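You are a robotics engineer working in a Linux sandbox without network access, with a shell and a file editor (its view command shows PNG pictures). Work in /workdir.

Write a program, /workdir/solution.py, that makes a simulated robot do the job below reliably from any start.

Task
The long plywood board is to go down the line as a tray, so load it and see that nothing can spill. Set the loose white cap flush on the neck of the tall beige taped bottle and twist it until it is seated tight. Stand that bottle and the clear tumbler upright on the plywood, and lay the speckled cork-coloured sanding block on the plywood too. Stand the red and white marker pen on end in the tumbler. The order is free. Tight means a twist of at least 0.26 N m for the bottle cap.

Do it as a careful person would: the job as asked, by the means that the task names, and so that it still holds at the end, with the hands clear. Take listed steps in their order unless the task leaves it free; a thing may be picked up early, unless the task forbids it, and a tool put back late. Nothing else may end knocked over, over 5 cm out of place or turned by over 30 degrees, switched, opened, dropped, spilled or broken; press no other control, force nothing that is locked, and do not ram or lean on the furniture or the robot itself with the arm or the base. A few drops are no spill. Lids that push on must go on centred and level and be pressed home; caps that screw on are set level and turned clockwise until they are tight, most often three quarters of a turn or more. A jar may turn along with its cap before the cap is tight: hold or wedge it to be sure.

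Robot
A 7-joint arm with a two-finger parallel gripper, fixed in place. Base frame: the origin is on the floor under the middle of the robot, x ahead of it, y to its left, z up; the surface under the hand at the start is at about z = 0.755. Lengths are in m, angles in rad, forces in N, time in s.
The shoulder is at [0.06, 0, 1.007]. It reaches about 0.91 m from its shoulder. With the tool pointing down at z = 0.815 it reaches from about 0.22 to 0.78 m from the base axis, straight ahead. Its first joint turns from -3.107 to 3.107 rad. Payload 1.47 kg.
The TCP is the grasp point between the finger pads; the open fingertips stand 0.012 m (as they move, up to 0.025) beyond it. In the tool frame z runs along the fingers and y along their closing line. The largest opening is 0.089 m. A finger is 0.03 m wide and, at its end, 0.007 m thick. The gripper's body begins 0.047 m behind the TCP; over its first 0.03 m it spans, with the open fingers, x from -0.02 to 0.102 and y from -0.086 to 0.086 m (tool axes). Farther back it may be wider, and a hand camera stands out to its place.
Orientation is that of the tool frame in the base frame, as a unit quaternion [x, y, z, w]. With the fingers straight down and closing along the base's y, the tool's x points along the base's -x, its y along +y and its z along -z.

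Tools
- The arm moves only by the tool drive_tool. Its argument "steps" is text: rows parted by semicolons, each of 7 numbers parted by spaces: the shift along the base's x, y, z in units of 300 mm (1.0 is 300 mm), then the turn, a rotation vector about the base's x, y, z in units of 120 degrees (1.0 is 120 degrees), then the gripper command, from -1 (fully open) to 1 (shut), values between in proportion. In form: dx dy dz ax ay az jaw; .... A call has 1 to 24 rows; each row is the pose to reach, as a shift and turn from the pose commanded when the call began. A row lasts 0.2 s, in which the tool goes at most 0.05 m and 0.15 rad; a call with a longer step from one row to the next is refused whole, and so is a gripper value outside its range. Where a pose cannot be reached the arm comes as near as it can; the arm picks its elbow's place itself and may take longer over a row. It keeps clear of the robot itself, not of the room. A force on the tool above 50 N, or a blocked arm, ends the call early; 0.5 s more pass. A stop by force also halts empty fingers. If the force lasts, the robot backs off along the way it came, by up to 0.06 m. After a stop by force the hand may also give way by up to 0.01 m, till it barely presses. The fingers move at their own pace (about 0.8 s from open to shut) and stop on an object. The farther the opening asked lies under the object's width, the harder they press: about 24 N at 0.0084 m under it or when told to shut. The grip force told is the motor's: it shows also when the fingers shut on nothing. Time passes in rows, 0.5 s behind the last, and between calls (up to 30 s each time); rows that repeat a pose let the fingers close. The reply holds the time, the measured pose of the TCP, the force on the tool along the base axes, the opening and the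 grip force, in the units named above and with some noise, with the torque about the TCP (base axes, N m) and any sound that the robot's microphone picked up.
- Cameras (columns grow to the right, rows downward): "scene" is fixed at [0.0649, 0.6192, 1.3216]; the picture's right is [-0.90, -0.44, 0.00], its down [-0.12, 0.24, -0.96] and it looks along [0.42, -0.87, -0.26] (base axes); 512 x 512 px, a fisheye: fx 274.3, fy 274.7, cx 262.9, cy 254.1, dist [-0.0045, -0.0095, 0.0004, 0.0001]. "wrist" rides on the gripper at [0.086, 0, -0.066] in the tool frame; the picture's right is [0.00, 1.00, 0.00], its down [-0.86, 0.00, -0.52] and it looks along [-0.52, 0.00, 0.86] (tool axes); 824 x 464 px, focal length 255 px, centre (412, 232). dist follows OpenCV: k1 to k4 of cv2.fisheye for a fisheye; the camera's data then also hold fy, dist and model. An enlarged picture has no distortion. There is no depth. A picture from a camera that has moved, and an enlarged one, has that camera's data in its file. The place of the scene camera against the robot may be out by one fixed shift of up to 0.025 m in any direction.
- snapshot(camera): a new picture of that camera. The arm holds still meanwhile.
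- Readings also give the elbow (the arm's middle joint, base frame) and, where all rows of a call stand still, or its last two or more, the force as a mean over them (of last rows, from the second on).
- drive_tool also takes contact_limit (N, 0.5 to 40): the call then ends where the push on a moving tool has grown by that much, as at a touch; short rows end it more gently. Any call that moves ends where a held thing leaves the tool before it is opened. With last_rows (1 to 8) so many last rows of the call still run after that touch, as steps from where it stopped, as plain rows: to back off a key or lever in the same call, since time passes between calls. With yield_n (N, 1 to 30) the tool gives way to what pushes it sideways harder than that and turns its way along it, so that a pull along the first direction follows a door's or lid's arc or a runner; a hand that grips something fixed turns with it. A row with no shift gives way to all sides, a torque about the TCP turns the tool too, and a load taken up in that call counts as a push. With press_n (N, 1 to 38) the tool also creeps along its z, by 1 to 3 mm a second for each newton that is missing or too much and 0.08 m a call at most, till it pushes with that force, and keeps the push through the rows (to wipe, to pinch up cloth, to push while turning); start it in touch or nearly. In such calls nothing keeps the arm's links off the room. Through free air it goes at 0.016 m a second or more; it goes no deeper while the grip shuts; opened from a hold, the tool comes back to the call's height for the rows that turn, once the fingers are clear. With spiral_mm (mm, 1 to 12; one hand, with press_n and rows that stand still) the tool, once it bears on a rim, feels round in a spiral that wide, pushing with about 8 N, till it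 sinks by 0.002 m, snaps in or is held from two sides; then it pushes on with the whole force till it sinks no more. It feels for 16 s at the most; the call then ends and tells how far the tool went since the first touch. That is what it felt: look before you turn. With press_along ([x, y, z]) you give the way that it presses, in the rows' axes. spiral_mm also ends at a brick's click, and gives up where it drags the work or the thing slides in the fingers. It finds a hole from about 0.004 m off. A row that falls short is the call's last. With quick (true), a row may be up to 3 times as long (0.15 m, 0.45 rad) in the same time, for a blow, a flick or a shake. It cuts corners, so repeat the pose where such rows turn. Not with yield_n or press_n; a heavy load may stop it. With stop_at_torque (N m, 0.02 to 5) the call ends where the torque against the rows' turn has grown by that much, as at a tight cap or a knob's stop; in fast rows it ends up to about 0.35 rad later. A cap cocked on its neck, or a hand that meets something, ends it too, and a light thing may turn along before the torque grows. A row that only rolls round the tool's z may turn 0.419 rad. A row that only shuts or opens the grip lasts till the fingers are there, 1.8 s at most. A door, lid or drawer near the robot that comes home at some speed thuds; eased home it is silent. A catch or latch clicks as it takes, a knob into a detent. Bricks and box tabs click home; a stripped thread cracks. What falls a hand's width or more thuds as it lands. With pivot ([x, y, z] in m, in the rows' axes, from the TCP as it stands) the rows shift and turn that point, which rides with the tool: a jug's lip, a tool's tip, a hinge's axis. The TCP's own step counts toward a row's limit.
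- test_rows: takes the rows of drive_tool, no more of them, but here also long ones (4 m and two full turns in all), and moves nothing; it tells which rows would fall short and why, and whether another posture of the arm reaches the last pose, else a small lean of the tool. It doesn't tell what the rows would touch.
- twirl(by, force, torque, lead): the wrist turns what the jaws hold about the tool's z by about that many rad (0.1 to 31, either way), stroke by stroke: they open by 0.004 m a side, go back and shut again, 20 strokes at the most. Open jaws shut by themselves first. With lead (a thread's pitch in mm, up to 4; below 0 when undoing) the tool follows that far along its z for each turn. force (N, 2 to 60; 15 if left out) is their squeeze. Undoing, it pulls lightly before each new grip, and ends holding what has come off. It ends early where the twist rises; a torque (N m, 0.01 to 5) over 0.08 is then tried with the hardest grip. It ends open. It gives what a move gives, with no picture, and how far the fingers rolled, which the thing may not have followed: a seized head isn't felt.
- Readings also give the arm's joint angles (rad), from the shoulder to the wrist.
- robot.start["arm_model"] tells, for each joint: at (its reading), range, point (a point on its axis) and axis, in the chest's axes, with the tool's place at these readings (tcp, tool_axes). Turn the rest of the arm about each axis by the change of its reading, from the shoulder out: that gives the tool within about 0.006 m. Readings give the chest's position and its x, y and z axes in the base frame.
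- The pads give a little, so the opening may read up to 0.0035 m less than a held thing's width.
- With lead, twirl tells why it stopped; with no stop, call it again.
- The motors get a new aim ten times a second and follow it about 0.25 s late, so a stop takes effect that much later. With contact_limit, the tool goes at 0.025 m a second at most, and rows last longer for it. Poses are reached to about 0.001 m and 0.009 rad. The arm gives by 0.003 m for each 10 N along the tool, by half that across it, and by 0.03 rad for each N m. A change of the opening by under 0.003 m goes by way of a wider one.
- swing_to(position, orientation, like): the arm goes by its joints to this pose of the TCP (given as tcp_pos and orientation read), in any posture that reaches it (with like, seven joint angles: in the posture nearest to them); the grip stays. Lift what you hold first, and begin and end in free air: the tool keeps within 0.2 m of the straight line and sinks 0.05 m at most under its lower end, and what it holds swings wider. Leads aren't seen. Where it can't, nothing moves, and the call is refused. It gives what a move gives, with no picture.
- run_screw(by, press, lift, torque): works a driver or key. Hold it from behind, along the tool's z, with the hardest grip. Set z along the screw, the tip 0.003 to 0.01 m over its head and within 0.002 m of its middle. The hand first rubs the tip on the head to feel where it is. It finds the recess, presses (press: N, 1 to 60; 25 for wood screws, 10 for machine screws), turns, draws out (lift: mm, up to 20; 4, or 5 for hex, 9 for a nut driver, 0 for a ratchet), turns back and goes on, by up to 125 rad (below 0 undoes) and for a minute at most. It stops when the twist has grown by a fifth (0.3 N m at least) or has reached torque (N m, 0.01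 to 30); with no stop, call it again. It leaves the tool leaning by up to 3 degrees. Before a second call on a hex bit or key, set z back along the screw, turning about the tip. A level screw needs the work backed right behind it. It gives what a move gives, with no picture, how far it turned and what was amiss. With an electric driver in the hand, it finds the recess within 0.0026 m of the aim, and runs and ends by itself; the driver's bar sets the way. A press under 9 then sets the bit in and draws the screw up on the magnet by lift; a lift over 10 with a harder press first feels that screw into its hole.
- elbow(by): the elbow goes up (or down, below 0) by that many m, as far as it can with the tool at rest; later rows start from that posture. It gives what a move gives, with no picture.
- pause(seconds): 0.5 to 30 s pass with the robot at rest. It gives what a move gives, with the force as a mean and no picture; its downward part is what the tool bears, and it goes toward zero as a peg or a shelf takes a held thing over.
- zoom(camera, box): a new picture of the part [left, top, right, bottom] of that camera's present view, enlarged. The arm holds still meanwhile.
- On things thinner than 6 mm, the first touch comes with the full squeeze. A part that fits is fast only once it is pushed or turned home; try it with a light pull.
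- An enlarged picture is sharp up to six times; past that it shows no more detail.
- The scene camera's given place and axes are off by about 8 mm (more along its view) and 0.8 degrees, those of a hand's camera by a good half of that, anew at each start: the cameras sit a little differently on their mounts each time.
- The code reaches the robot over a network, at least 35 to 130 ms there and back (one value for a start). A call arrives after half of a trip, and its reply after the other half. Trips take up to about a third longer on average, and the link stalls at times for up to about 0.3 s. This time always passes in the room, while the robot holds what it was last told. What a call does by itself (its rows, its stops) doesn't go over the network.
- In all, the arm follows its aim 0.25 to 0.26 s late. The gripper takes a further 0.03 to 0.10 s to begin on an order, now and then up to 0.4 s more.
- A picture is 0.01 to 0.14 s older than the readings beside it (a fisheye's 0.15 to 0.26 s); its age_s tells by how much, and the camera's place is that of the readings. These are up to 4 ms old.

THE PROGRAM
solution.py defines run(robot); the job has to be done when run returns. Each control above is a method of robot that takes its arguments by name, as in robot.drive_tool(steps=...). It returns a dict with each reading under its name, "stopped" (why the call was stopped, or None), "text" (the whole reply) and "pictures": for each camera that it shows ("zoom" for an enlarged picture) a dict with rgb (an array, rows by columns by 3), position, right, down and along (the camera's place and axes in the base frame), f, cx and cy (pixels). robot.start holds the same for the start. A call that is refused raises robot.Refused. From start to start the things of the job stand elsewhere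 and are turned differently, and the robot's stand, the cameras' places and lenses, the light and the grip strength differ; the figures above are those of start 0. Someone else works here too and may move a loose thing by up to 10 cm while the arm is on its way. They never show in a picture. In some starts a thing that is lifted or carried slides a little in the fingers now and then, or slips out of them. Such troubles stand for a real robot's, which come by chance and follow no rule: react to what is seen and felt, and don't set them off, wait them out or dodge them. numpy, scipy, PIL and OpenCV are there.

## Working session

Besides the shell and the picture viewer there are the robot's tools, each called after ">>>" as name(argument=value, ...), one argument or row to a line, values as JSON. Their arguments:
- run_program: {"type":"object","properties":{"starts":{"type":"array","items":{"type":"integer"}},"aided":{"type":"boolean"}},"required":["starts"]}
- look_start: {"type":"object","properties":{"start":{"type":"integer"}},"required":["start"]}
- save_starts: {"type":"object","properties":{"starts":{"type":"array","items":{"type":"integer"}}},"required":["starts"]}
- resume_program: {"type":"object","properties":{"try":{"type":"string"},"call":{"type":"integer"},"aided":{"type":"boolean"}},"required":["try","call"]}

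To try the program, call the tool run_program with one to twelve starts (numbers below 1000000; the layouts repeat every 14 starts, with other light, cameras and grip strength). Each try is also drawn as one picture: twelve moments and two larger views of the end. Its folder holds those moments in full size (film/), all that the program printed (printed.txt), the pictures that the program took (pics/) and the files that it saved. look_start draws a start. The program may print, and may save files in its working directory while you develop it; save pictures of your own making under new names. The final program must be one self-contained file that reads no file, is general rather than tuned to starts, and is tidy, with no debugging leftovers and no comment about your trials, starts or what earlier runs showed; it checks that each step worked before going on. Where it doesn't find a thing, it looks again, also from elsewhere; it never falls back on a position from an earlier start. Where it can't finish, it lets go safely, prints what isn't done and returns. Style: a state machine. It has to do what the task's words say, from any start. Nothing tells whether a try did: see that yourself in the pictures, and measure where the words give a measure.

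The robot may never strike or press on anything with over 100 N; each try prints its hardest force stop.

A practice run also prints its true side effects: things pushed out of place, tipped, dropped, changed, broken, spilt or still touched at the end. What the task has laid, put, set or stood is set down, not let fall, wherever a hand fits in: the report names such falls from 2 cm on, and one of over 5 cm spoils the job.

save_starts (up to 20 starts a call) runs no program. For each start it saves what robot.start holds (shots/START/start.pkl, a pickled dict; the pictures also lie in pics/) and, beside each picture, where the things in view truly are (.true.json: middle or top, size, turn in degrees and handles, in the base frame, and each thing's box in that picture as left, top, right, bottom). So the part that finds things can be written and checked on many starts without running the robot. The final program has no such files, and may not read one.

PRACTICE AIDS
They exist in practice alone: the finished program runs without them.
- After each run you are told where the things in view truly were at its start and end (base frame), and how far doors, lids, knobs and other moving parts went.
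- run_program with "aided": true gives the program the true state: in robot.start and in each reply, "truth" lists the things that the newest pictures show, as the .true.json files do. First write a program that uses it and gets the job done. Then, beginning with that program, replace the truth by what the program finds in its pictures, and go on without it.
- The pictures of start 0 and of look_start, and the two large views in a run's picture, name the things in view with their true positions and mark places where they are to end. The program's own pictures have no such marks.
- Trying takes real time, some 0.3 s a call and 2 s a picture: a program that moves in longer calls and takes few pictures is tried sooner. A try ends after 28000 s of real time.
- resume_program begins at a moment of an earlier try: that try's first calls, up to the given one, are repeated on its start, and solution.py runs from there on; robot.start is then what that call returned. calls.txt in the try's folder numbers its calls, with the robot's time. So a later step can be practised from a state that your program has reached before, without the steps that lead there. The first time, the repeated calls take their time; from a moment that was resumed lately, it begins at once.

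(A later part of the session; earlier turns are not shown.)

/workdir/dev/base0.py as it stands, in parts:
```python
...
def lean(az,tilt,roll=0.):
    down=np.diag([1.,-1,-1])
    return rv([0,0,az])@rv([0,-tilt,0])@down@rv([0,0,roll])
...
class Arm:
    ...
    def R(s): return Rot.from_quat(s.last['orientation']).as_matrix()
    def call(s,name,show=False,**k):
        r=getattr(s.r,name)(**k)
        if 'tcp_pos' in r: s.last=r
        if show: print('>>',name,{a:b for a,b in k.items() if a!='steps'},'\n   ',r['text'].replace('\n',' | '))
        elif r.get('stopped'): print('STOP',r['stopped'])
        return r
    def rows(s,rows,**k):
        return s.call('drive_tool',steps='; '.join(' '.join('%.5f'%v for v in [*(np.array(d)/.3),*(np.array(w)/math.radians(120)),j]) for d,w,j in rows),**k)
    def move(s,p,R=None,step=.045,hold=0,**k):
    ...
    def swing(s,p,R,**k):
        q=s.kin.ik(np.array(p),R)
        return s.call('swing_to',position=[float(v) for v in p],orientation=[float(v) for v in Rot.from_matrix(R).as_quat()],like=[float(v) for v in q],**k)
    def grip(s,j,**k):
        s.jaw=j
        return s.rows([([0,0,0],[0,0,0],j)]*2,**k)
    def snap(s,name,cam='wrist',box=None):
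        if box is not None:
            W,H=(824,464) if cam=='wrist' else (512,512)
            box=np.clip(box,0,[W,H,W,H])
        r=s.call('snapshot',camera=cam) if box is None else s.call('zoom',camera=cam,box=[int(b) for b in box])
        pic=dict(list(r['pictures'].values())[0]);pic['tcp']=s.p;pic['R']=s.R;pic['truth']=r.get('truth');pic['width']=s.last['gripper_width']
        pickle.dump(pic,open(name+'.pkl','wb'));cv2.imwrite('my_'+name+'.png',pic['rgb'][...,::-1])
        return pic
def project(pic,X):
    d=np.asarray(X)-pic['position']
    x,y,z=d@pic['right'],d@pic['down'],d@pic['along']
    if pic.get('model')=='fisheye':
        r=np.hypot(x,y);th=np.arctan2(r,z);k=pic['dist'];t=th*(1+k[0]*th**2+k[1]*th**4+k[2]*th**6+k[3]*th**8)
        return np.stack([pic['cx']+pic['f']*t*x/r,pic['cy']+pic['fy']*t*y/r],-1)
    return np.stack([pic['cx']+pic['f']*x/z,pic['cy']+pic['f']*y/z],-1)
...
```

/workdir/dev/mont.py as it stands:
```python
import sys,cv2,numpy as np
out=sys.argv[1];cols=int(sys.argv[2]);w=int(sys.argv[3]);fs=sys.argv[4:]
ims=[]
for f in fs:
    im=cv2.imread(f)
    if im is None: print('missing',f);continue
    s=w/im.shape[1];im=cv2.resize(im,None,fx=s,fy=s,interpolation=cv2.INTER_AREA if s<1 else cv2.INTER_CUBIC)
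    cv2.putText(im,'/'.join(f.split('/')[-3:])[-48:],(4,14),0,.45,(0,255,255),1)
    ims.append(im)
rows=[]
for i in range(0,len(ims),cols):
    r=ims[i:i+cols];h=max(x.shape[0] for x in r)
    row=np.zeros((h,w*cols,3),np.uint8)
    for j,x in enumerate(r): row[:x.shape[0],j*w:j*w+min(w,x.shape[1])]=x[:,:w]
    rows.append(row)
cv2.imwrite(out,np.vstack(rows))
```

View /workdir/pics/a.png

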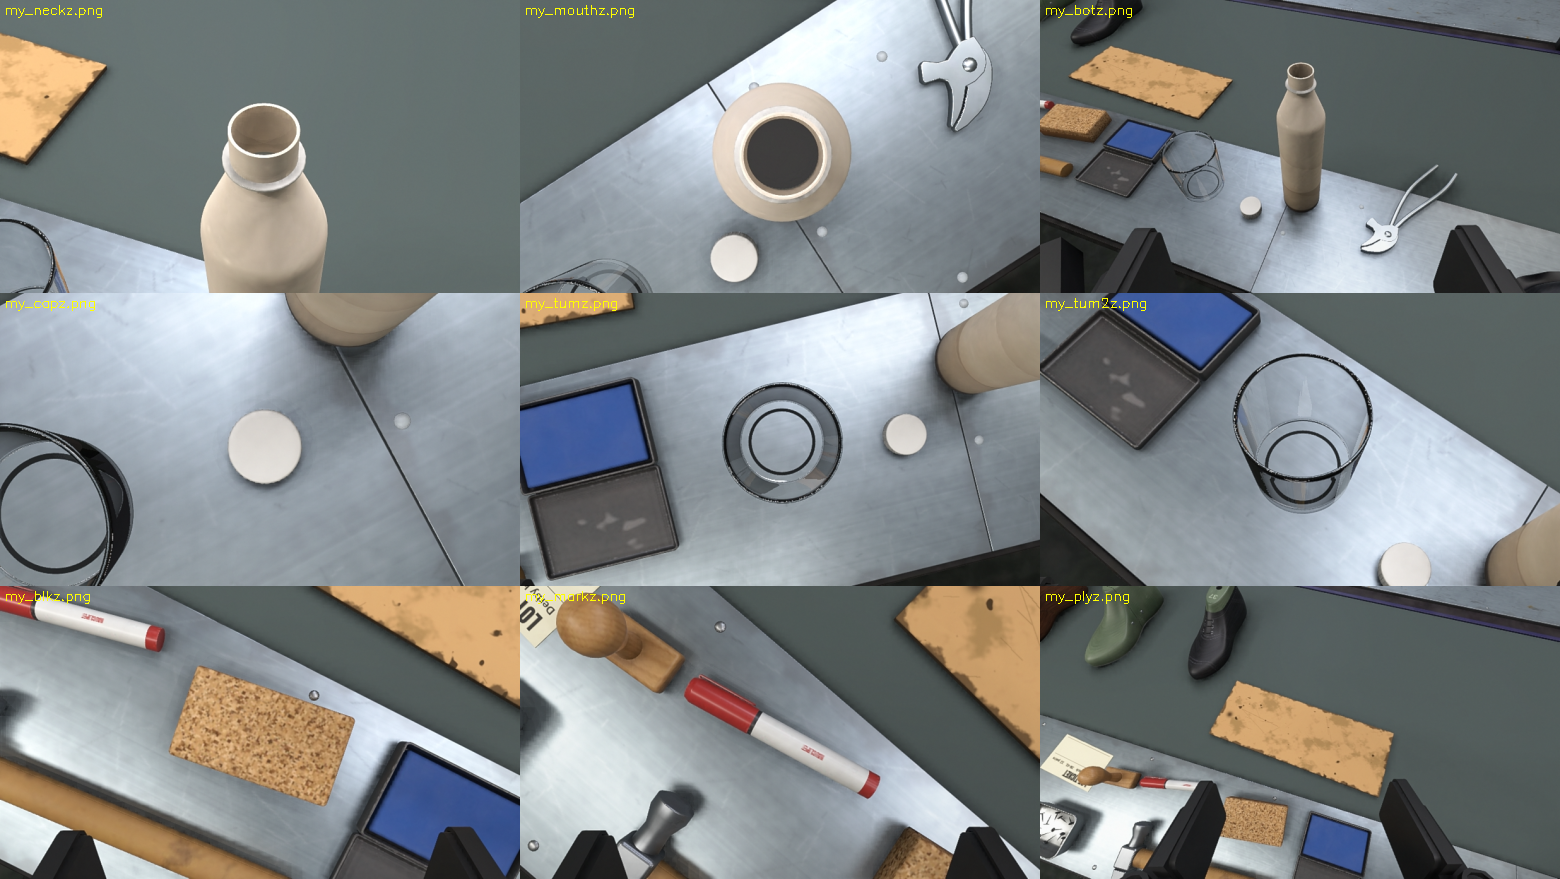

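View /workdir/runs/004_start4/film.png

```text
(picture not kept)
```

```bash
cd /workdir; cat runs/004_start4/calls.txt | cut -c1-150 | head -8; python3 - <<'EOF'
import pickle,numpy as np,cv2
exec(open('dev/base0.py').read())
for n in ['hi','mouth','mouthz','tumz','capz']:
    p=pickle.load(open(f'runs/004_start4/{n}.pkl','rb'))
    print(n,p['R'].T@(p['position']-p['tcp']),p['R'].T@p['right'],p['R'].T@p['down'],p['R'].T@p['along'])
def radial(n,X,z):
    p=pickle.load(open(f'runs/004_start4/{n}.pkl','rb'))
    g=np.mgrid[-.05:.05:.0002,-.05:.05:.0002]
    P=np.stack([g[0]+X[0],g[1]+X[1],np.full_like(g[0],z)],-1)
    u=project(p,P).astype(np.float32)
    im=cv2.remap(p['rgb'],u[...,0],u[...,1],cv2.INTER_LINEAR)[...,::-1].copy()
    for k in range(0,500,50):
        cv2.line(im,(k,245),(k,255),(0,255,0),1);cv2.line(im,(245,k),(255,k),(0,255,0),1)
    return im
cv2.imwrite('pics/a.png',np.hstack([radial('mouthz',[.526,.106],1.008),radial('tumz',[.388,.203],.847),radial('capz',[.445,.121],.771)]))
EOF
```

```text
1 3.5 s swing_to
2 3.6 s snapshot
3 3.8 s zoom
4 7.1 s swing_to
5 7.2 s snapshot
6 7.4 s zoom
7 10.6 s swing_to
8 10.7 s snapshot
hi [ 0.0868 -0.0008 -0.0665] [0.0006 1.     0.0007] [-0.8567  0.0009 -0.5157] [-0.5158 -0.0001  0.8567]
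mouth [ 0.0863 -0.0013 -0.066 ] [-0.0001  1.      0.0015] [-0.856   0.0008 -0.5169] [-0.517  -0.0014  0.856 ]
mouthz [ 0.0862 -0.0014 -0.0658] [0.0003 1.     0.0018] [-0.8558  0.0012 -0.5173] [-0.5173 -0.0014  0.8558]
tumz [ 0.0866 -0.0005 -0.066 ] [-0.0007  1.0001  0.0034] [-0.8553  0.0012 -0.5181] [-0.5182 -0.0032  0.8553]
capz [ 0.086  -0.0011 -0.0661] [-0.0006  1.      0.0003] [-0.8561 -0.0003 -0.5169] [-0.5168 -0.0006  0.8561]
```

View /workdir/pics/a.png

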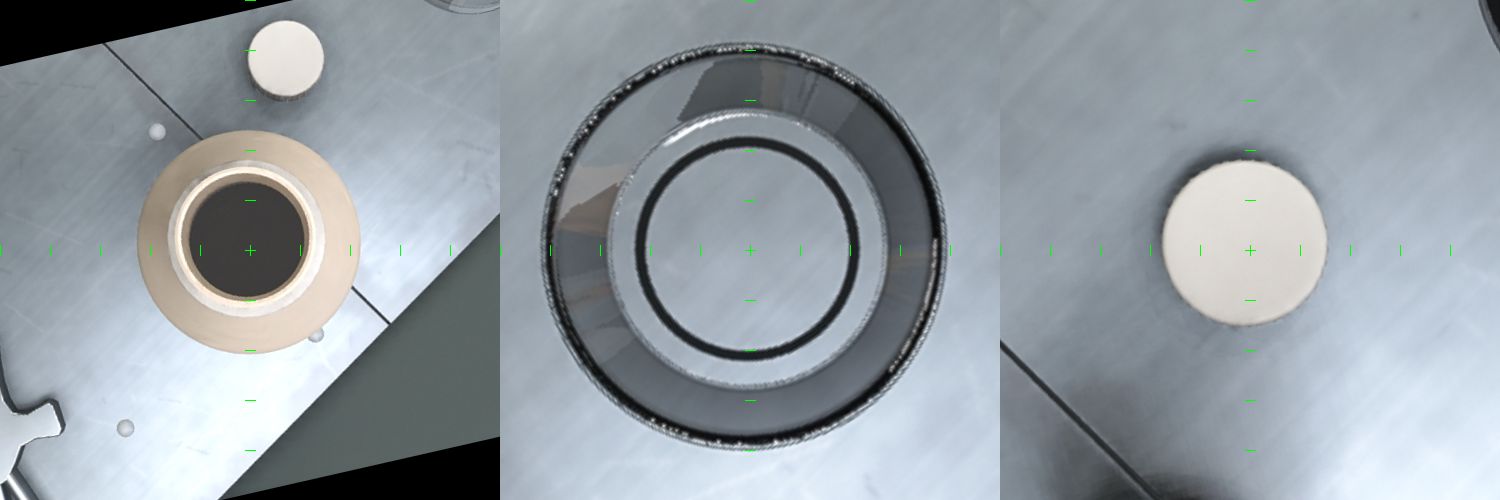

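```bash
cd /workdir; cat > dev/e2.py <<'EOF'
def run(robot):
    a=Arm(robot)
    sc=robot.start['pictures']['scene']
    p=np.array([.36,.2,1.2]);v=p-sc['position'];va=math.atan2(v[1],v[0])
    for nm,az,j in [('side',va+math.pi/2,-1),('front',va,-1),('back',va+math.pi,-1),('back2',va+math.pi,0.3)]:
        a.swing(p,lean(az,0));a.grip(j)
        u=project(sc,a.p-a.R[:,2]*.13); a.snap(nm,'scene',[u[0]-110,u[1]-110,u[0]+110,u[1]+110])
    r=a.call('snapshot',camera='wrist');print(r['text'],list(r))
    # fingertips on the belt
    a.swing([.55,.3,1.1],lean(.5,0))
    a.move([.55,.3,.79])
    for j in (-1,-.8,-.5,-.1,.25,.6,1):
        a.grip(j)
        r=a.rows([([0,0,-.005*i],[0,0,0],j) for i in range(1,9)],contact_limit=3)
        print(j,r['gripper_width'],r['tcp_pos'],r['ft_force'],r['stopped'])
        a.move([.55,.3,.785])
        a.snap('fing%.2f'%j)
    a.grip(-1)
    a.move([.55,.3,1.1])
EOF
cat dev/base0.py dev/e2.py > solution.py
```

```text
(no output)
```

>>> run_program(
  starts=[0],
  aided=true,
)

```text
start 0: the program ran to its end; ended at 54 s after 45 calls; force stops 0; side effects: none; picture: runs/005_start0/film.png
truly, at the start (base frame, m): taped bottle middle [0.515, 0.113, 0.881], turned -154.0 degrees; sanding block middle [0.142, 0.501, 0.77], turned 143.0 degrees; long plywood offcut middle [0.619, 0.521, 0.75], turned -123.0 degrees; tumbler middle [0.281, 0.231, 0.801], turned 92.0 degrees
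truly, at the end (base frame, m): taped bottle middle [0.515, 0.113, 0.881], turned -154.0 degrees; sanding block middle [0.142, 0.501, 0.77], turned 143.0 degrees; long plywood offcut middle [0.619, 0.521, 0.75], turned -123.0 degrees; tumbler middle [0.281, 0.231, 0.801], turned 92.0 degrees; marker pen middle [0.063, 0.612, 0.764], turned 95.0 degrees; bottle cap middle [0.386, 0.18, 0.763], turned 135.0 degrees
truly, parts that move: pliers handle turns from 0 (shut) to 30 (open) degrees: 0 at the start, 0 to 0 on the way, 0 at the end
'pictures']
STOP stopped in row 8: the force on the tool changed by as much as was asked; the commanded pose now lies on the row's line, as far along as the tool got
-1 0.0886 [0.5501, 0.2995, 0.7594] [-0.4, -0.4, 0.6] stopped in row 8: the force on the tool changed by as much as was asked; the commanded pose now lies on the row's line, as far along as the tool got
STOP stopped in row 6: the force on the tool changed by as much as was asked; the commanded pose now lies on the row's line, as far along as the tool got
-0.8 0.0795 [0.5499, 0.3003, 0.7628] [-0.1, -0.6, 1.1] stopped in row 6: the force on the tool changed by as much as was asked; the commanded pose now lies on the row's line, as far along as the tool got
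STOP stopped in row 6: the force on the tool changed by as much as was asked; the commanded pose now lies on the row's line, as far along as the tool got
-0.5 0.0666 [0.5508, 0.2991, 0.7666] [-0.5, -0.1, 1.5] stopped in row 6: the force on the tool changed by as much as was asked; the commanded pose now lies on the row's line, as far along as the tool got
STOP stopped in row 5: the force on the tool changed by as much as was asked; the commanded pose now lies on the row's line, as far along as the tool got
-0.1 0.0491 [0.549, 0.3005, 0.77] [-0.4, -0.1, 0.7] stopped in row 5: the force on the tool changed by as much as was asked; the commanded pose now lies on the row's line, as far along as the tool got
STOP stopped in row 5: the force on the tool changed by as much as was asked; the commanded pose now lies on the row's line, as far along as the tool got
0.25 0.0336 [0.55, 0.2998, 0.7718] [0.2, 0.2, 0.2] stopped in row 5: the force on the tool changed by as much as was asked; the commanded pose now lies on the row's line, as far along as the tool got
STOP stopped in row 5: the force on the tool changed by as much as was asked; the commanded pose now lies on the row's line, as far along as the tool got
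0.6 0.0177 [0.5506, 0.3005, 0.7725] [-0.3, 0.2, 1.6] stopped in row 5: the force on the tool changed by as much as was asked; the commanded pose now lies on the row's line, as far along as the tool got
STOP stopped in row 5: the force on the tool changed by as much as was asked; the commanded pose now lies on the row's line, as far along as the tool got
1 0.0 [0.5497, 0.3001, 0.7714] [0.0, -0.2, 0.4] stopped in row 5: the force on the tool changed by as much as was asked; the commanded pose now lies on the row's line, as far along as the tool got
```

```bash
cd /workdir; head -14 runs/005_start0/printed.txt | cut -c1-300; python3 - <<'EOF'
import pickle,numpy as np,cv2
exec(open('dev/base0.py').read())
out=[]
for n,ax in [('side',0),('front',1),('back',1),('back2',1)]:
    p=pickle.load(open(f'runs/005_start0/{n}.pkl','rb'))
    g=np.mgrid[-.36:.05:.0006,-.14:.14:.0006]
    P=p['tcp']+g[0][...,None]*p['R'][:,2]+g[1][...,None]*p['R'][:,ax]
    u=project(p,P).astype(np.float32)
    im=cv2.remap(p['rgb'],u[...,0],u[...,1],cv2.INTER_LINEAR)[...,::-1].copy()
    for z in np.arange(-.35,.05,.05):
        for x in np.arange(-.1,.11,.05):
            cv2.drawMarker(im,(int((x+.14)/.0006),int((z+.36)/.0006)),(0,0,255) if abs(x)+abs(z)<1e-6 else (0,200,0),0,8)
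    out.append(im)
cv2.imwrite('pics/a.png',np.hstack(out))
EOF
```

```text
taken ['stopped', 'text', 'taken', 'truth', 'pictures']
STOP stopped in row 8: the force on the tool changed by as much as was asked; the commanded pose now lies on the row's line, as far along as the tool got
-1 0.0886 [0.5501, 0.2995, 0.7594] [-0.4, -0.4, 0.6] stopped in row 8: the force on the tool changed by as much as was asked; the commanded pose now lies on the row's line, as far along as the tool got
STOP stopped in row 6: the force on the tool changed by as much as was asked; the commanded pose now lies on the row's line, as far along as the tool got
-0.8 0.0795 [0.5499, 0.3003, 0.7628] [-0.1, -0.6, 1.1] stopped in row 6: the force on the tool changed by as much as was asked; the commanded pose now lies on the row's line, as far along as the tool got
STOP stopped in row 6: the force on the tool changed by as much as was asked; the commanded pose now lies on the row's line, as far along as the tool got
-0.5 0.0666 [0.5508, 0.2991, 0.7666] [-0.5, -0.1, 1.5] stopped in row 6: the force on the tool changed by as much as was asked; the commanded pose now lies on the row's line, as far along as the tool got
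STOP stopped in row 5: the force on the tool changed by as much as was asked; the commanded pose now lies on the row's line, as far along as the tool got
-0.1 0.0491 [0.549, 0.3005, 0.77] [-0.4, -0.1, 0.7] stopped in row 5: the force on the tool changed by as much as was asked; the commanded pose now lies on the row's line, as far along as the tool got
STOP stopped in row 5: the force on the tool changed by as much as was asked; the commanded pose now lies on the row's line, as far along as the tool got
0.25 0.0336 [0.55, 0.2998, 0.7718] [0.2, 0.2, 0.2] stopped in row 5: the force on the tool changed by as much as was asked; the commanded pose now lies on the row's line, as far along as the tool got
STOP stopped in row 5: the force on the tool changed by as much as was asked; the commanded pose now lies on the row's line, as far along as the tool got
0.6 0.0177 [0.5506, 0.3005, 0.7725] [-0.3, 0.2, 1.6] stopped in row 5: the force on the tool changed by as much as was asked; the commanded pose now lies on the row's line, as far along as the tool got
STOP stopped in row 5: the force on the tool changed by as much as was asked; the commanded pose now lies on the row's line, as far along as the tool got
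```

View /workdir/pics/a.png

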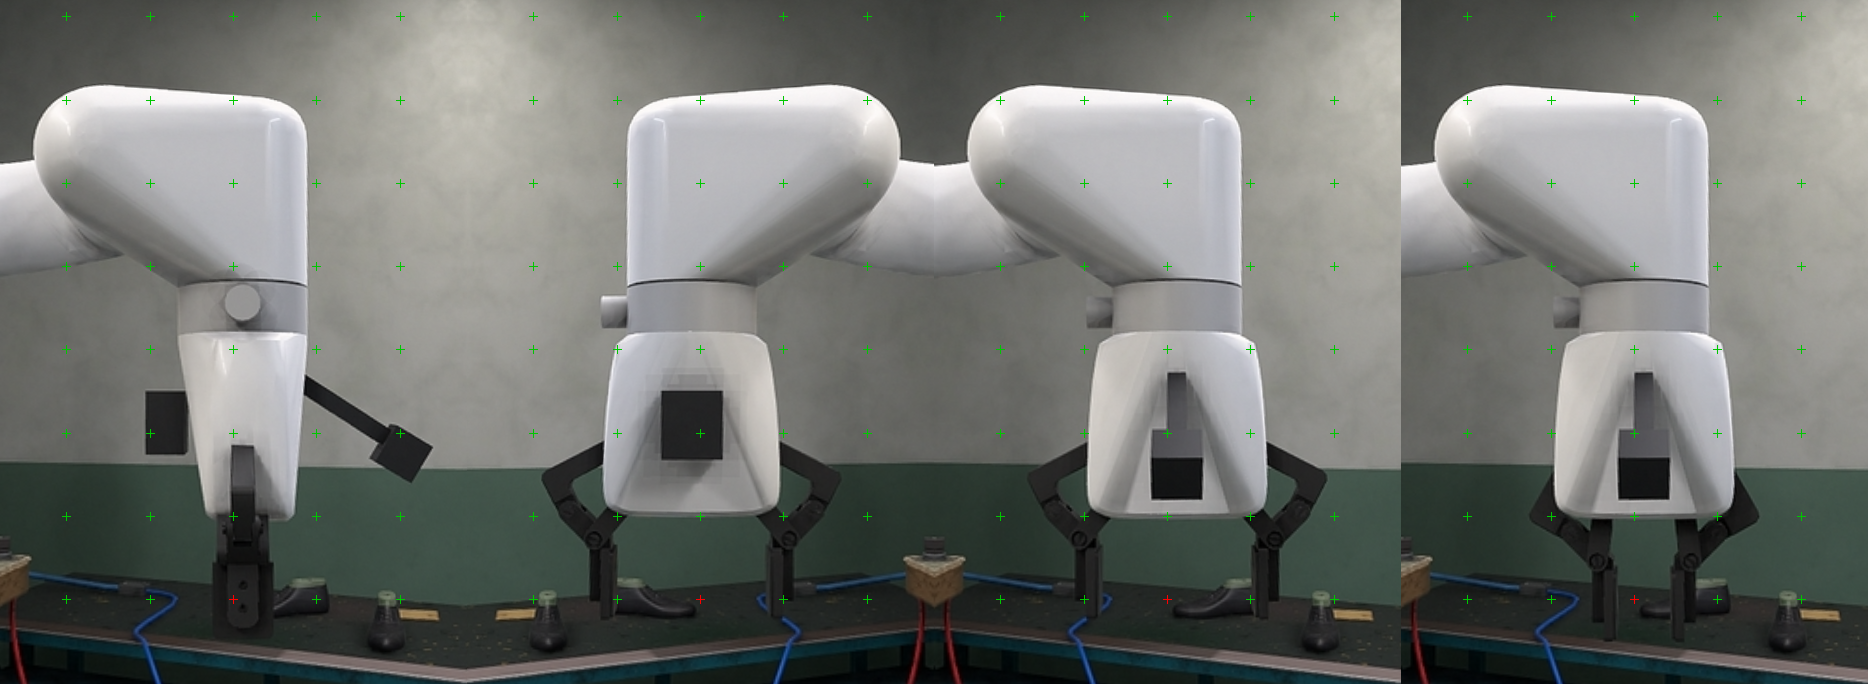

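```bash
cd /workdir; cat > dev/e3.py <<'EOF'
def run(robot):
    a=Arm(robot)
    B=np.array([0.515,0.113]);C=np.array([.386,.18])
    J=lambda w:1-2*w/.0888
    R=lean(.45+1.0,0)
    a.swing([*C,1.1],R)
    a.grip(J(.05))
    a.move([*C,.80]);a.move([*C,.755+.0248+.004],hold=2,show=True)
    a.snap('pre')
    a.grip(1,show=True)
    a.move([*C,.9]);a.snap('held');a.snap('heldz',box=[312,190,512,390])
    a.move([*C,1.06])
    R=lean(.25-2.0*0,0)
    a.move([*B,1.06],R);a.move([*B,1.008+.0248+.004+.006],R,hold=2,show=True)
    a.snap('over');a.snap('overz',box=[312,190,512,390])
    r=a.rows([([0,0,-.002*i],[0,0,0],1) for i in range(1,12)],contact_limit=4,show=True)
    a.snap('onz',box=[312,190,512,390])
    r=a.rows([([0,0,0],[0,0,0],1)]*5,press_n=8,show=True)
    a.snap('on2z',box=[312,190,512,390])
    for k in range(5):
        r=a.rows([([0,0,0],[0,0,-.14*i],1) for i in range(1,5)],press_n=8,stop_at_torque=.3,show=True)
    a.snap('on3z',box=[312,190,512,390])
    a.grip(J(.05))
    a.move(a.p+[0,0,.06])
    a.snap('offz',box=[312,150,512,350])
EOF
cat dev/base0.py dev/e3.py > solution.py; sed -i 's/print(.>>.,name,{a:b for a,b in k.items() if a!=.steps.},.\\n   .,r\[.text.\].replace(.\\n.,. | .))/print(">>",name,{a:b for a,b in k.items() if a not in("steps","like","position","orientation")}," | ".join(l for l in r["text"].split("\\n") if not l.startswith(("chest","elbow"))))/' dev/base0.py; grep -n '>>' dev/base0.py; cat dev/base0.py dev/e3.py > solution.py
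```

```text
46:        if show: print(">>",name,{a:b for a,b in k.items() if a not in("steps","like","position","orientation")}," | ".join(l for l in r["text"].split("\n") if not l.startswith(("chest","elbow"))))
```

>>> run_program(
  starts=[0],
  aided=true,
)

```text
start 0: the program ran to its end; ended at 30 s after 27 calls; force stops 0; side effects: none; picture: runs/006_start0/film.png
truly, at the start (base frame, m): taped bottle middle [0.515, 0.113, 0.881], turned -154.0 degrees; sanding block middle [0.142, 0.501, 0.77], turned 143.0 degrees; long plywood offcut middle [0.619, 0.521, 0.75], turned -123.0 degrees; tumbler middle [0.281, 0.231, 0.801], turned 92.0 degrees
truly, at the end (base frame, m): taped bottle middle [0.515, 0.113, 0.881], turned -155.0 degrees; sanding block middle [0.142, 0.501, 0.77], turned 143.0 degrees; long plywood offcut middle [0.619, 0.521, 0.75], turned -123.0 degrees; tumbler middle [0.281, 0.231, 0.801], turned 92.0 degrees; bottle cap middle [0.515, 0.113, 1.005], turned -94.0 degrees; pliers handle middle [0.648, 0.009, 0.76], turned to 0.0 degrees (shut 0.0, open 30.0); lasting pliers middle [0.67, 0.015, 0.76], turned -162.0 degrees
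truly, parts that move: pliers handle turns from 0 (shut) to 30 (open) degrees: 0 at the start, 0 to 0 on the way, 0 at the end
71, -0.01] | joints allow a turn about the tool's z of: [2.967, -2.967] | stopped in row 10: the force on the tool changed by as much as was asked; the commanded pose now lies on the row's line, as far along as the tool got
>> drive_tool {'press_n': 8} clock: 19.8 | tcp_pos: [0.516, 0.1132, 1.0278] | orientation: [0.992, 0.127, 0.002, -0.001] | ft_force: [-1.3, -0.2, 6.4] | mean force: [-1.22, -0.56, 7.03] | ft_torque: [0.01, 0.12, 0.04] | gripper_width: 0.0321 | grip_force: 23.0 | joint angles: [0.262, -0.033, -0.019, 1.904, 0.0, 1.267, -0.012] | joints allow a turn about the tool's z of: [2.967, -2.967]
>> drive_tool {'press_n': 8, 'stop_at_torque': 0.3} clock: 21.4 | tcp_pos: [0.5159, 0.1133, 1.0274] | orientation: [0.988, -0.155, 0.003, 0.001] | ft_force: [-0.4, 0.1, 8.1] | ft_torque: [-0.06, 0.06, 0.08] | gripper_width: 0.0321 | grip_force: 24.1 | joint angles: [0.253, -0.033, -0.007, 1.904, -0.005, 1.265, 0.559] | joints allow a turn about the tool's z of: [2.443, -3.491]
>> drive_tool {'press_n': 8, 'stop_at_torque': 0.3} clock: 22.8 | tcp_pos: [0.5161, 0.1133, 1.027] | orientation: [0.907, -0.42, 0.003, 0.002] | ft_force: [-1.5, -0.6, 7.4] | ft_torque: [-0.06, 0.18, 0.0] | gripper_width: 0.0321 | grip_force: 24.2 | joint angles: [0.243, -0.03, 0.005, 1.902, -0.007, 1.267, 1.117] | joints allow a turn about the tool's z of: [1.92, -4.014]
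>> drive_tool {'press_n': 8, 'stop_at_torque': 0.3} clock: 24.4 | tcp_pos: [0.5157, 0.1133, 1.0266] | orientation: [0.754, -0.657, 0.003, 0.0] | ft_force: [-1.7, -0.9, 7.7] | ft_torque: [-0.09, 0.27, 0.0] | gripper_width: 0.0321 | grip_force: 23.5 | joint angles: [0.23, -0.033, 0.016, 1.906, -0.005, 1.264, 1.681] | joints allow a turn about the tool's z of: [1.396, -4.712]
>> drive_tool {'press_n': 8, 'stop_at_torque': 0.3} clock: 25.8 | tcp_pos: [0.5161, 0.1136, 1.0263] | orientation: [-0.544, 0.839, -0.002, 0.001] | ft_force: [-1.7, 0.3, 7.4] | ft_torque: [-0.15, 0.19, 0.02] | gripper_width: 0.0321 | grip_force: 23.9 | joint angles: [0.22, -0.033, 0.026, 1.908, -0.003, 1.262, 2.238] | joints allow a turn about the tool's z of: [0.698, -5.236]
>> drive_tool {'press_n': 8, 'stop_at_torque': 0.3} clock: 27.2 | tcp_pos: [0.5164, 0.1131, 1.0259] | orientation: [-0.291, 0.957, -0.001, 0.003] | ft_force: [-2.1, 0.0, 7.8] | ft_torque: [-0.23, 0.11, -0.01] | gripper_width: 0.0321 | grip_force: 24.3 | joint angles: [0.208, -0.033, 0.035, 1.909, 0.0, 1.258, 2.794] | joints allow a turn about the tool's z of: [0.175, -5.76]
```

```bash
cd /workdir; cat > dev/short.py <<'EOF'
import sys,re
for l in sys.stdin:
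    l=re.sub(r"joints allow a turn[^|]*\|?","",l);l=re.sub(r"; the commanded pose now lies.*","",l)
    if '-j' not in sys.argv: l=re.sub(r"joint angles[^|]*\|?","",l)
    for a,b in [('drive_tool','drv'),('tcp_pos','p'),('orientation','q'),('ft_force','F'),('ft_torque','T'),('gripper_width','w'),('grip_force','g'),('clock','t'),(' | ',' '),(', ',',')]: l=l.replace(a,b)
    print(l.rstrip()[:400])
EOF
head -5 runs/006_start0/printed.txt | python3 dev/short.py; cd runs/006_start0; python3 ../../dev/mont.py ../../pics/a.png 3 520 my_pre.png my_held.png my_heldz.png my_over.png my_overz.png my_onz.png my_on2z.png my_on3z.png my_offz.png
```

```text
>> drv {} t: 7.1 p: [0.3868,0.1792,0.7842] q: [0.748,0.663,-0.001,-0.001] F: [0.0,-0.5,-0.2] mean force: [0.42,-0.25,-0.13] T: [0.02,0.02,-0.02] w: 0.0501 g: 0.0
>> drv {} t: 8.7 p: [0.3868,0.1793,0.7844] q: [0.748,0.663,-0.001,-0.001] F: [0.7,0.2,-0.3] mean force: [0.09,-0.19,0.11] T: [0.03,0.0,0.02] w: 0.0321 g: 23.8
>> drv {} t: 15.2 p: [0.5143,0.1139,1.0432] q: [0.992,0.127,0.001,0.0] F: [0.2,0.5,0.3] mean force: [0.11,-0.15,-0.46] T: [0.01,-0.01,-0.02] w: 0.0321 g: 23.6
>> drv {'contact_limit': 4} t: 18.1 p: [0.5148,0.1131,1.0278] q: [0.992,0.126,0.001,-0.001] F: [-0.3,-0.5,0.2] T: [0.04,0.06,0.0] w: 0.0321 g: 23.9   stopped in row 10: the force on the tool changed by as much as was asked
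>> drv {'press_n': 8} t: 19.8 p: [0.516,0.1132,1.0278] q: [0.992,0.127,0.002,-0.001] F: [-1.3,-0.2,6.4] mean force: [-1.22,-0.56,7.03] T: [0.01,0.12,0.04] w: 0.0321 g: 23.0
```

View /workdir/pics/a.png

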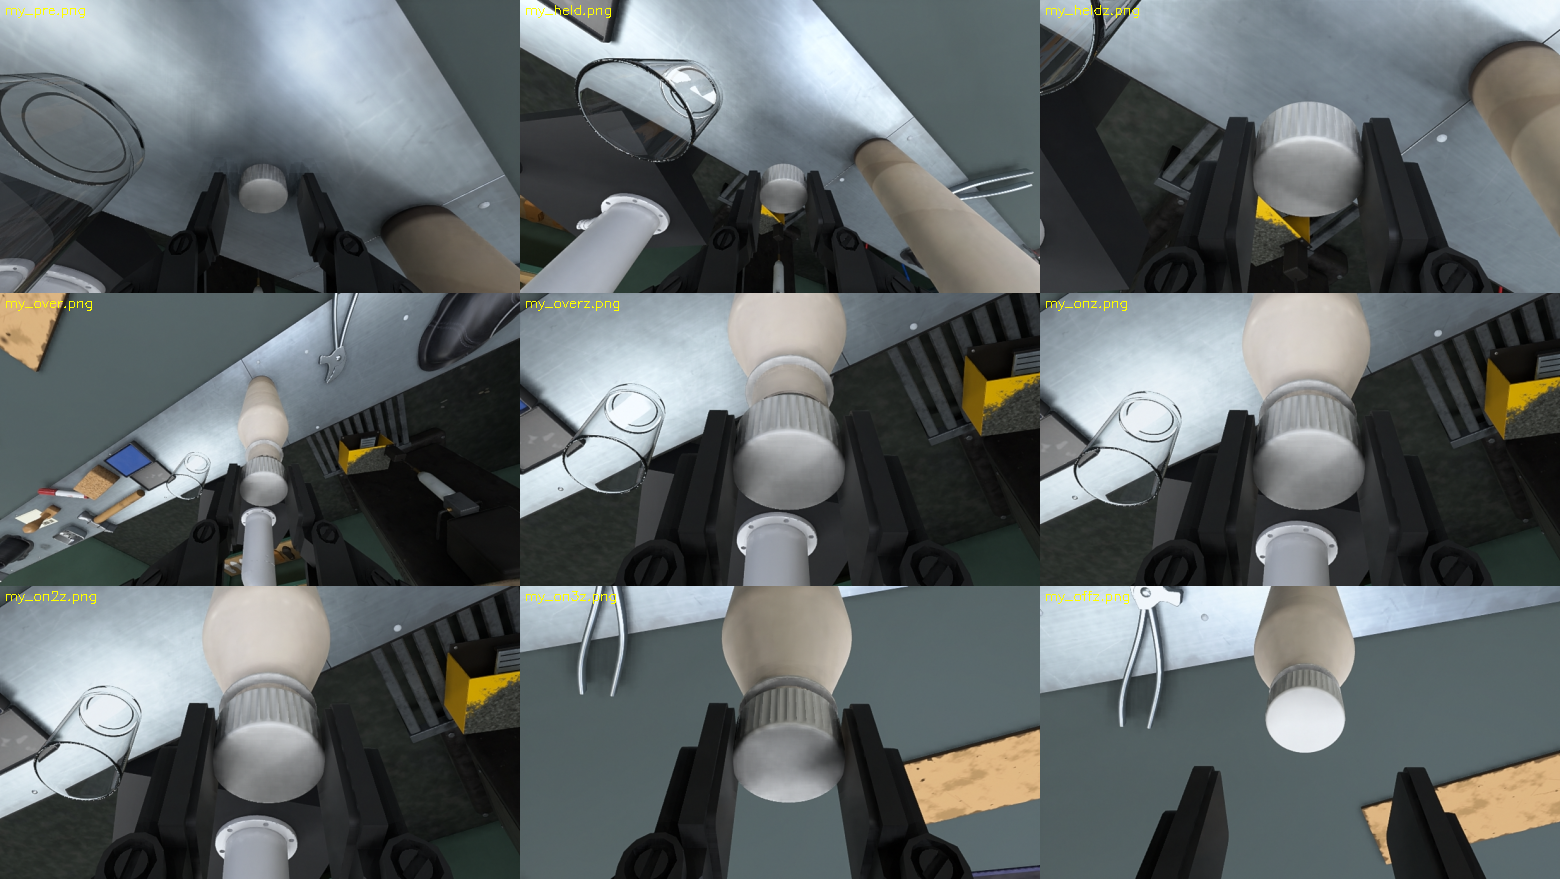

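```bash
cd /workdir; tail -9 runs/006_start0/calls.txt; cat > dev/e4.py <<'EOF'
def run(robot):
    a=Arm(robot)
    J=lambda w:1-2*w/.0888
    a.grip(J(.05))
    for k in range(2):
        a.rows([([0,0,0],[0,0,.4*i],a.jaw) for i in range(1,6)])
    a.move([.515,.113,a.p[2]],hold=2,show=True)
    a.grip(1,show=True)
    r=a.rows([([0,0,0],[0,0,0],1)]*8,press_n=25,show=True)
    for k in range(14):
        r=a.rows([([0,0,0],[0,0,-.07*min(i,4)],1) for i in range(1,8)],press_n=25,stop_at_torque=.4,show=True)
        if r['stopped']:break
    r=a.call('pause',seconds=1,show=True)
    a.snap('on3z',box=[312,190,512,390])
    a.grip(J(.05),show=True)
    a.move(a.p+[0,0,.06])
    a.snap('offz',box=[312,150,512,350])
EOF
cat dev/base0.py dev/e4.py > solution.py
```

```text
19 21.4 s drive_tool
20 22.8 s drive_tool
21 24.4 s drive_tool
22 25.8 s drive_tool
23 27.2 s drive_tool
24 27.3 s zoom
25 29.0 s drive_tool
26 30.0 s drive_tool
27 30.1 s zoom
```

>>> resume_program(
  try="006_start0",
  call=23,
  aided=true,
)

```text
start 0: the program ran to its end; ended at 69 s after 25 calls; force stops 0; side effects: none; picture: runs/007_start0/film.png
truly, at the start (base frame, m): taped bottle middle [0.515, 0.113, 0.881], turned -154.0 degrees; sanding block middle [0.142, 0.501, 0.77], turned 143.0 degrees; long plywood offcut middle [0.619, 0.521, 0.75], turned -123.0 degrees; tumbler middle [0.281, 0.231, 0.801], turned 92.0 degrees
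truly, at the end (base frame, m): taped bottle middle [0.517, 0.113, 0.881], turned 75.0 degrees; sanding block middle [0.142, 0.501, 0.77], turned 143.0 degrees; long plywood offcut middle [0.619, 0.521, 0.75], turned -123.0 degrees; tumbler middle [0.281, 0.231, 0.801], turned 92.0 degrees; bottle cap middle [0.517, 0.113, 1.004], turned 40.0 degrees; pliers handle middle [0.648, 0.009, 0.76], turned to 0.0 degrees (shut 0.0, open 30.0); lasting pliers middle [0.67, 0.015, 0.76], turned -162.0 degrees
truly, parts that move: pliers handle turns from 0 (shut) to 30 (open) degrees: 0 at the start, 0 to 0 on the way, 0 at the end
h: 0.0322 | grip_force: 24.2 | joint angles: [0.197, -0.033, 0.047, 1.934, -0.002, 1.225, 1.593] | joints allow a turn about the tool's z of: [1.396, -4.538]
>> drive_tool {'press_n': 25, 'stop_at_torque': 0.4} clock: 58.5 | tcp_pos: [0.5182, 0.1137, 1.0181] | orientation: [-0.688, 0.726, -0.005, 0.006] | ft_force: [0.2, -0.7, 24.9] | mean force: [0.33, -0.73, 24.57] | ft_torque: [-0.17, 0.26, 0.18] | gripper_width: 0.0322 | grip_force: 24.1 | joint angles: [0.194, -0.03, 0.051, 1.932, -0.002, 1.225, 1.869] | joints allow a turn about the tool's z of: [1.047, -4.887]
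>> drive_tool {'press_n': 25, 'stop_at_torque': 0.4} clock: 60.5 | tcp_pos: [0.5182, 0.1138, 1.0179] | orientation: [-0.58, 0.815, -0.005, 0.009] | ft_force: [0.3, -0.9, 24.3] | mean force: [0.13, -1.0, 24.98] | ft_torque: [-0.16, 0.17, 0.24] | gripper_width: 0.0322 | grip_force: 24.0 | joint angles: [0.19, -0.033, 0.054, 1.936, 0.0, 1.22, 2.147] | joints allow a turn about the tool's z of: [0.873, -5.061]
>> drive_tool {'press_n': 25, 'stop_at_torque': 0.4} clock: 62.5 | tcp_pos: [0.5182, 0.1144, 1.0177] | orientation: [-0.46, 0.888, -0.003, 0.01] | ft_force: [-0.7, -0.4, 25.3] | mean force: [-0.16, -0.2, 25.14] | ft_torque: [-0.08, 0.19, 0.18] | gripper_width: 0.0322 | grip_force: 24.1 | joint angles: [0.185, -0.035, 0.058, 1.939, 0.002, 1.216, 2.428] | joints allow a turn about the tool's z of: [0.524, -5.411]
>> drive_tool {'press_n': 25, 'stop_at_torque': 0.4} clock: 64.5 | tcp_pos: [0.5181, 0.1142, 1.0175] | orientation: [-0.332, 0.943, 0.001, 0.012] | ft_force: [0.4, -0.1, 24.8] | mean force: [0.35, -0.12, 25.01] | ft_torque: [-0.05, 0.16, 0.17] | gripper_width: 0.0322 | grip_force: 24.1 | joint angles: [0.18, -0.037, 0.061, 1.941, 0.005, 1.213, 2.704] | joints allow a turn about the tool's z of: [0.349, -5.76]
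>> pause {'seconds': 1} clock: 66.1 | tcp_pos: [0.5182, 0.1143, 1.0175] | orientation: [-0.332, 0.943, 0.0, 0.011] | ft_force: [-0.9, 0.6, 25.5] | mean force: [-0.13, 0.08, 24.9] | ft_torque: [0.13, 0.08, 0.19] | gripper_width: 0.0322 | grip_force: 23.5 | joint angles: [0.18, -0.035, 0.061, 1.939, 0.005, 1.215, 2.705]
>> drive_tool {} clock: 68.0 | tcp_pos: [0.5183, 0.1143, 1.0173] | orientation: [-0.331, 0.943, 0.0, 0.011] | ft_force: [-0.5, 0.1, 0.3] | mean force: [0.04, 0.03, 0.02] | ft_torque: [0.0, 0.0, 0.01] | gripper_width: 0.0498 | grip_force: 0.1 | joint angles: [0.18, -0.035, 0.061, 1.941, 0.005, 1.215, 2.705] | joints allow a turn about the tool's z of: [0.349, -5.76]
```

```bash
cd /workdir; cat runs/007_start0/printed.txt | python3 dev/short.py | sed 's/.press_n.: 25,.stop_at_torque.: 0.4//'
```

```text
>> drv {} t: 32.9 p: [0.5146,0.1129,1.0203] q: [0.75,0.662,0.001,-0.001] F: [0.9,0.4,0.6] mean force: [0.12,0.22,0.29] T: [0.01,-0.02,0.01] w: 0.0502 g: 0.1
>> drv {} t: 34.3 p: [0.5148,0.1128,1.0204] q: [0.75,0.662,0.001,0.0] F: [0.9,-1.0,-0.1] mean force: [0.21,0.01,0.04] T: [-0.02,-0.04,0.01] w: 0.0321 g: 23.3
>> drv {'press_n': 25} t: 36.5 p: [0.5166,0.1131,1.0201] q: [0.749,0.663,0.006,0.0] F: [-3.6,-1.1,25.3] mean force: [-2.92,-0.63,20.11] T: [-0.05,0.4,0.02] w: 0.0322 g: 24.2
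>> drv {} t: 38.5 p: [0.5171,0.1135,1.0199] q: [0.834,0.551,0.006,0.001] F: [-3.4,0.0,26.5] mean force: [-3.42,-0.45,24.99] T: [0.04,0.32,0.02] w: 0.0322 g: 23.9
>> drv {} t: 40.5 p: [0.5171,0.1138,1.0198] q: [0.902,0.432,0.009,0.001] F: [-3.2,-0.8,24.6] mean force: [-3.08,-0.55,25.14] T: [0.08,0.22,0.04] w: 0.0322 g: 24.1
>> drv {} t: 42.5 p: [0.517,0.1142,1.0196] q: [0.954,0.3,0.011,0.002] F: [-3.4,-0.3,25.9] mean force: [-2.78,-0.68,25.03] T: [-0.02,0.21,0.07] w: 0.0322 g: 23.5
>> drv {} t: 44.5 p: [0.5173,0.1139,1.0193] q: [0.987,0.163,0.012,-0.001] F: [-2.3,-0.5,24.3] mean force: [-2.43,-0.4,24.69] T: [-0.04,0.01,0.03] w: 0.0322 g: 24.0
>> drv {} t: 46.5 p: [0.5176,0.114,1.019] q: [1.0,0.024,0.011,0.0] F: [-1.8,0.0,23.7] mean force: [-1.79,0.11,24.07] T: [-0.06,-0.08,0.04] w: 0.0322 g: 23.6
>> drv {} t: 48.5 p: [0.5178,0.1152,1.0187] q: [0.993,-0.113,0.014,-0.002] F: [-0.8,1.4,25.1] mean force: [-1.12,1.27,25.11] T: [-0.14,-0.08,0.02] w: 0.0322 g: 24.3
>> drv {} t: 50.5 p: [0.5189,0.1145,1.0189] q: [0.968,-0.252,0.016,-0.005] F: [1.2,2.2,24.6] mean force: [0.97,1.39,25.14] T: [-0.12,-0.05,0.03] w: 0.0322 g: 24.0
>> drv {} t: 52.5 p: [0.5197,0.1131,1.0186] q: [0.923,-0.383,0.014,-0.004] F: [2.9,-0.4,25.0] mean force: [2.09,-0.98,25.53] T: [-0.32,-0.02,0.11] w: 0.0322 g: 23.3
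>> drv {} t: 54.5 p: [0.5184,0.1117,1.0183] q: [0.859,-0.511,0.01,-0.003] F: [-0.4,-3.5,24.5] mean force: [0.32,-3.07,24.7] T: [-0.32,0.13,0.08] w: 0.0322 g: 24.2
>> drv {} t: 56.5 p: [0.5173,0.1138,1.0184] q: [0.782,-0.624,0.006,-0.005] F: [-2.5,-1.3,25.2] mean force: [-3.46,-1.02,25.73] T: [-0.21,0.36,0.07] w: 0.0322 g: 24.2
>> drv {} t: 58.5 p: [0.5182,0.1137,1.0181] q: [-0.688,0.726,-0.005,0.006] F: [0.2,-0.7,24.9] mean force: [0.33,-0.73,24.57] T: [-0.17,0.26,0.18] w: 0.0322 g: 24.1
>> drv {} t: 60.5 p: [0.5182,0.1138,1.0179] q: [-0.58,0.815,-0.005,0.009] F: [0.3,-0.9,24.3] mean force: [0.13,-1.0,24.98] T: [-0.16,0.17,0.24] w: 0.0322 g: 24.0
>> drv {} t: 62.5 p: [0.5182,0.1144,1.0177] q: [-0.46,0.888,-0.003,0.01] F: [-0.7,-0.4,25.3] mean force: [-0.16,-0.2,25.14] T: [-0.08,0.19,0.18] w: 0.0322 g: 24.1
>> drv {} t: 64.5 p: [0.5181,0.1142,1.0175] q: [-0.332,0.943,0.001,0.012] F: [0.4,-0.1,24.8] mean force: [0.35,-0.12,25.01] T: [-0.05,0.16,0.17] w: 0.0322 g: 24.1
>> pause {'seconds': 1} t: 66.1 p: [0.5182,0.1143,1.0175] q: [-0.332,0.943,0.0,0.011] F: [-0.9,0.6,25.5] mean force: [-0.13,0.08,24.9] T: [0.13,0.08,0.19] w: 0.0322 g: 23.5
>> drv {} t: 68.0 p: [0.5183,0.1143,1.0173] q: [-0.331,0.943,0.0,0.011] F: [-0.5,0.1,0.3] mean force: [0.04,0.03,0.02] T: [0.0,0.0,0.01] w: 0.0498 g: 0.1
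```

```bash
cd /workdir; tail -5 runs/007_start0/calls.txt; cat > dev/e5.py <<'EOF'
def yaws(a):
    r=a.call('snapshot',camera='wrist')
    return {t['name']:(t['yaw'],t['tilt'],t['centre']) for t in r['truth'] if 'bottle' in t['name']}
def run(robot):
    a=Arm(robot)
    J=lambda w:1-2*w/.0888
    a.jaw=J(.05)
    for k in range(2):
        a.rows([([0,0,0],[0,0,.4*i],a.jaw) for i in range(1,6)])
    R=lean(1.6,0)
    a.move([.517,.113,1.02],R,hold=2,show=True)
    a.grip(1,show=True)
    a.move(a.p+[0,0,.02],R);a.call('pause',seconds=1,show=True)
    a.move([.55,.27,1.03],R)
    a.rows([([0,0,-.004*i],[0,0,0],1) for i in range(1,12)],contact_limit=4,show=True)
    a.grip(J(.05),show=True);a.grip(1,show=True)
    p0=a.p;R0=a.R
    print(yaws(a))
    r=a.rows([([0,0,0],[0,0,0],1)]*8,press_n=30,show=True)
    for k in range(12):
        d=p0-a.p;d[2]=0
        w=Rot.from_matrix(R0@a.R.T).as_rotvec();z=a.R[:,2];w=np.cross(z,R0[:,2])
        r=a.rows([(d,w+[0,0,-.05*min(i,4)],1) for i in range(0,8)],press_n=30,stop_at_torque=.5,show=True)
        print(yaws(a))
        if r['stopped'] or r['ft_torque'][2]>.55:break
    r=a.call('pause',seconds=1,show=True)
    a.grip(J(.05),show=True)
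    print(yaws(a))
    a.move(a.p+[0,0,.06])
    a.snap('offz',box=[312,150,512,350])
EOF
cat dev/base0.py dev/e5.py > solution.py
```

```text
44 66.1 s pause
45 66.2 s zoom
46 68.0 s drive_tool
47 69.0 s drive_tool
48 69.1 s zoom
```

>>> resume_program(
  try="007_start0",
  call=46,
  aided=true,
)

```text
start 0: the program ran to its end; ended at 118 s after 41 calls; force stops 0; side effects: none; picture: runs/008_start0/film.png
truly, at the start (base frame, m): taped bottle middle [0.515, 0.113, 0.881], turned -154.0 degrees; sanding block middle [0.142, 0.501, 0.77], turned 143.0 degrees; long plywood offcut middle [0.619, 0.521, 0.75], turned -123.0 degrees; tumbler middle [0.281, 0.231, 0.801], turned 92.0 degrees
truly, at the end (base frame, m): taped bottle middle [0.549, 0.262, 0.873], turned -54.0 degrees; sanding block middle [0.142, 0.501, 0.77], turned 143.0 degrees; long plywood offcut middle [0.619, 0.521, 0.75], turned -123.0 degrees; tumbler middle [0.281, 0.231, 0.801], turned 92.0 degrees; marker pen middle [0.063, 0.612, 0.764], turned 95.0 degrees; bottle cap middle [0.549, 0.262, 0.996], turned -94.0 degrees; pliers handle middle [0.648, 0.009, 0.76], turned to 0.0 degrees (shut 0.0, open 30.0); lasting pliers middle [0.67, 0.015, 0.76], turned -162.0 degrees; ink pad middle [0.224, 0.378, 0.763], turned 135.0 degrees
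truly, parts that move: pliers handle turns from 0 (shut) to 30 (open) degrees: 0 at the start, 0 to 0 on the way, 0 at the end
 a turn about the tool's z of: [2.443, -3.84]
{'taped bottle': (-21.0, 1, [0.556, 0.268, 0.874]), 'bottle cap': (-60.0, 1, [0.553, 0.268, 0.996])}
>> drive_tool {'press_n': 30, 'stop_at_torque': 0.5} clock: 108.1 | tcp_pos: [0.5502, 0.269, 1.0109] | orientation: [0.98, -0.199, -0.002, 0.0] | ft_force: [2.2, -2.4, 29.4] | mean force: [1.79, -2.38, 30.33] | ft_torque: [-0.27, -0.08, 0.06] | gripper_width: 0.0321 | grip_force: 24.3 | joint angles: [0.534, 0.288, -0.04, 1.55, 0.016, 1.306, 0.892] | joints allow a turn about the tool's z of: [2.269, -4.014]
{'taped bottle': (-32.0, 2, [0.554, 0.266, 0.874]), 'bottle cap': (-72.0, 1, [0.551, 0.268, 0.996])}
>> drive_tool {'press_n': 30, 'stop_at_torque': 0.5} clock: 110.4 | tcp_pos: [0.5499, 0.2686, 1.0107] | orientation: [0.956, -0.293, -0.004, -0.004] | ft_force: [1.0, -2.2, 30.4] | mean force: [0.21, -3.02, 30.09] | ft_torque: [-0.27, 0.07, 0.06] | gripper_width: 0.0325 | grip_force: 24.1 | joint angles: [0.548, 0.284, -0.061, 1.557, 0.03, 1.302, 1.077] | joints allow a turn about the tool's z of: [2.094, -4.189]
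{'taped bottle': (-44.0, 1, [0.552, 0.265, 0.874]), 'bottle cap': (-83.0, 1, [0.551, 0.268, 0.996])}
>> drive_tool {'press_n': 30, 'stop_at_torque': 0.5} clock: 112.8 | tcp_pos: [0.5493, 0.2703, 1.0103] | orientation: [0.922, -0.387, -0.003, -0.003] | ft_force: [-1.7, -2.6, 29.6] | mean force: [-1.33, -2.46, 30.22] | ft_torque: [-0.2, 0.26, 0.04] | gripper_width: 0.0325 | grip_force: 24.1 | joint angles: [0.569, 0.286, -0.08, 1.555, 0.031, 1.302, 1.279] | joints allow a turn about the tool's z of: [1.745, -4.538]
{'taped bottle': (-55.0, 2, [0.55, 0.266, 0.874]), 'bottle cap': (-94.0, 2, [0.55, 0.27, 0.996])}
>> pause {'seconds': 1} clock: 114.5 | tcp_pos: [0.5498, 0.2704, 1.0102] | orientation: [0.922, -0.388, -0.004, -0.003] | ft_force: [-1.7, -2.3, 30.0] | mean force: [-1.22, -2.47, 29.37] | ft_torque: [-0.15, 0.24, -0.07] | gripper_width: 0.0325 | grip_force: 23.3 | joint angles: [0.569, 0.288, -0.08, 1.552, 0.033, 1.304, 1.281]
>> drive_tool {} clock: 116.1 | tcp_pos: [0.5505, 0.2708, 1.01] | orientation: [0.922, -0.388, -0.005, -0.001] | ft_force: [0.5, 0.5, -0.4] | mean force: [0.24, 0.12, 0.09] | ft_torque: [0.03, 0.03, 0.01] | gripper_width: 0.0503 | grip_force: 0.1 | joint angles: [0.567, 0.291, -0.079, 1.546, 0.033, 1.309, 1.279] | joints allow a turn about the tool's z of: [1.745, -4.538]
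{'taped bottle': (-54.0, 0, [0.549, 0.262, 0.873]), 'bottle cap': (-94.0, 0, [0.549, 0.262, 0.996])}
```

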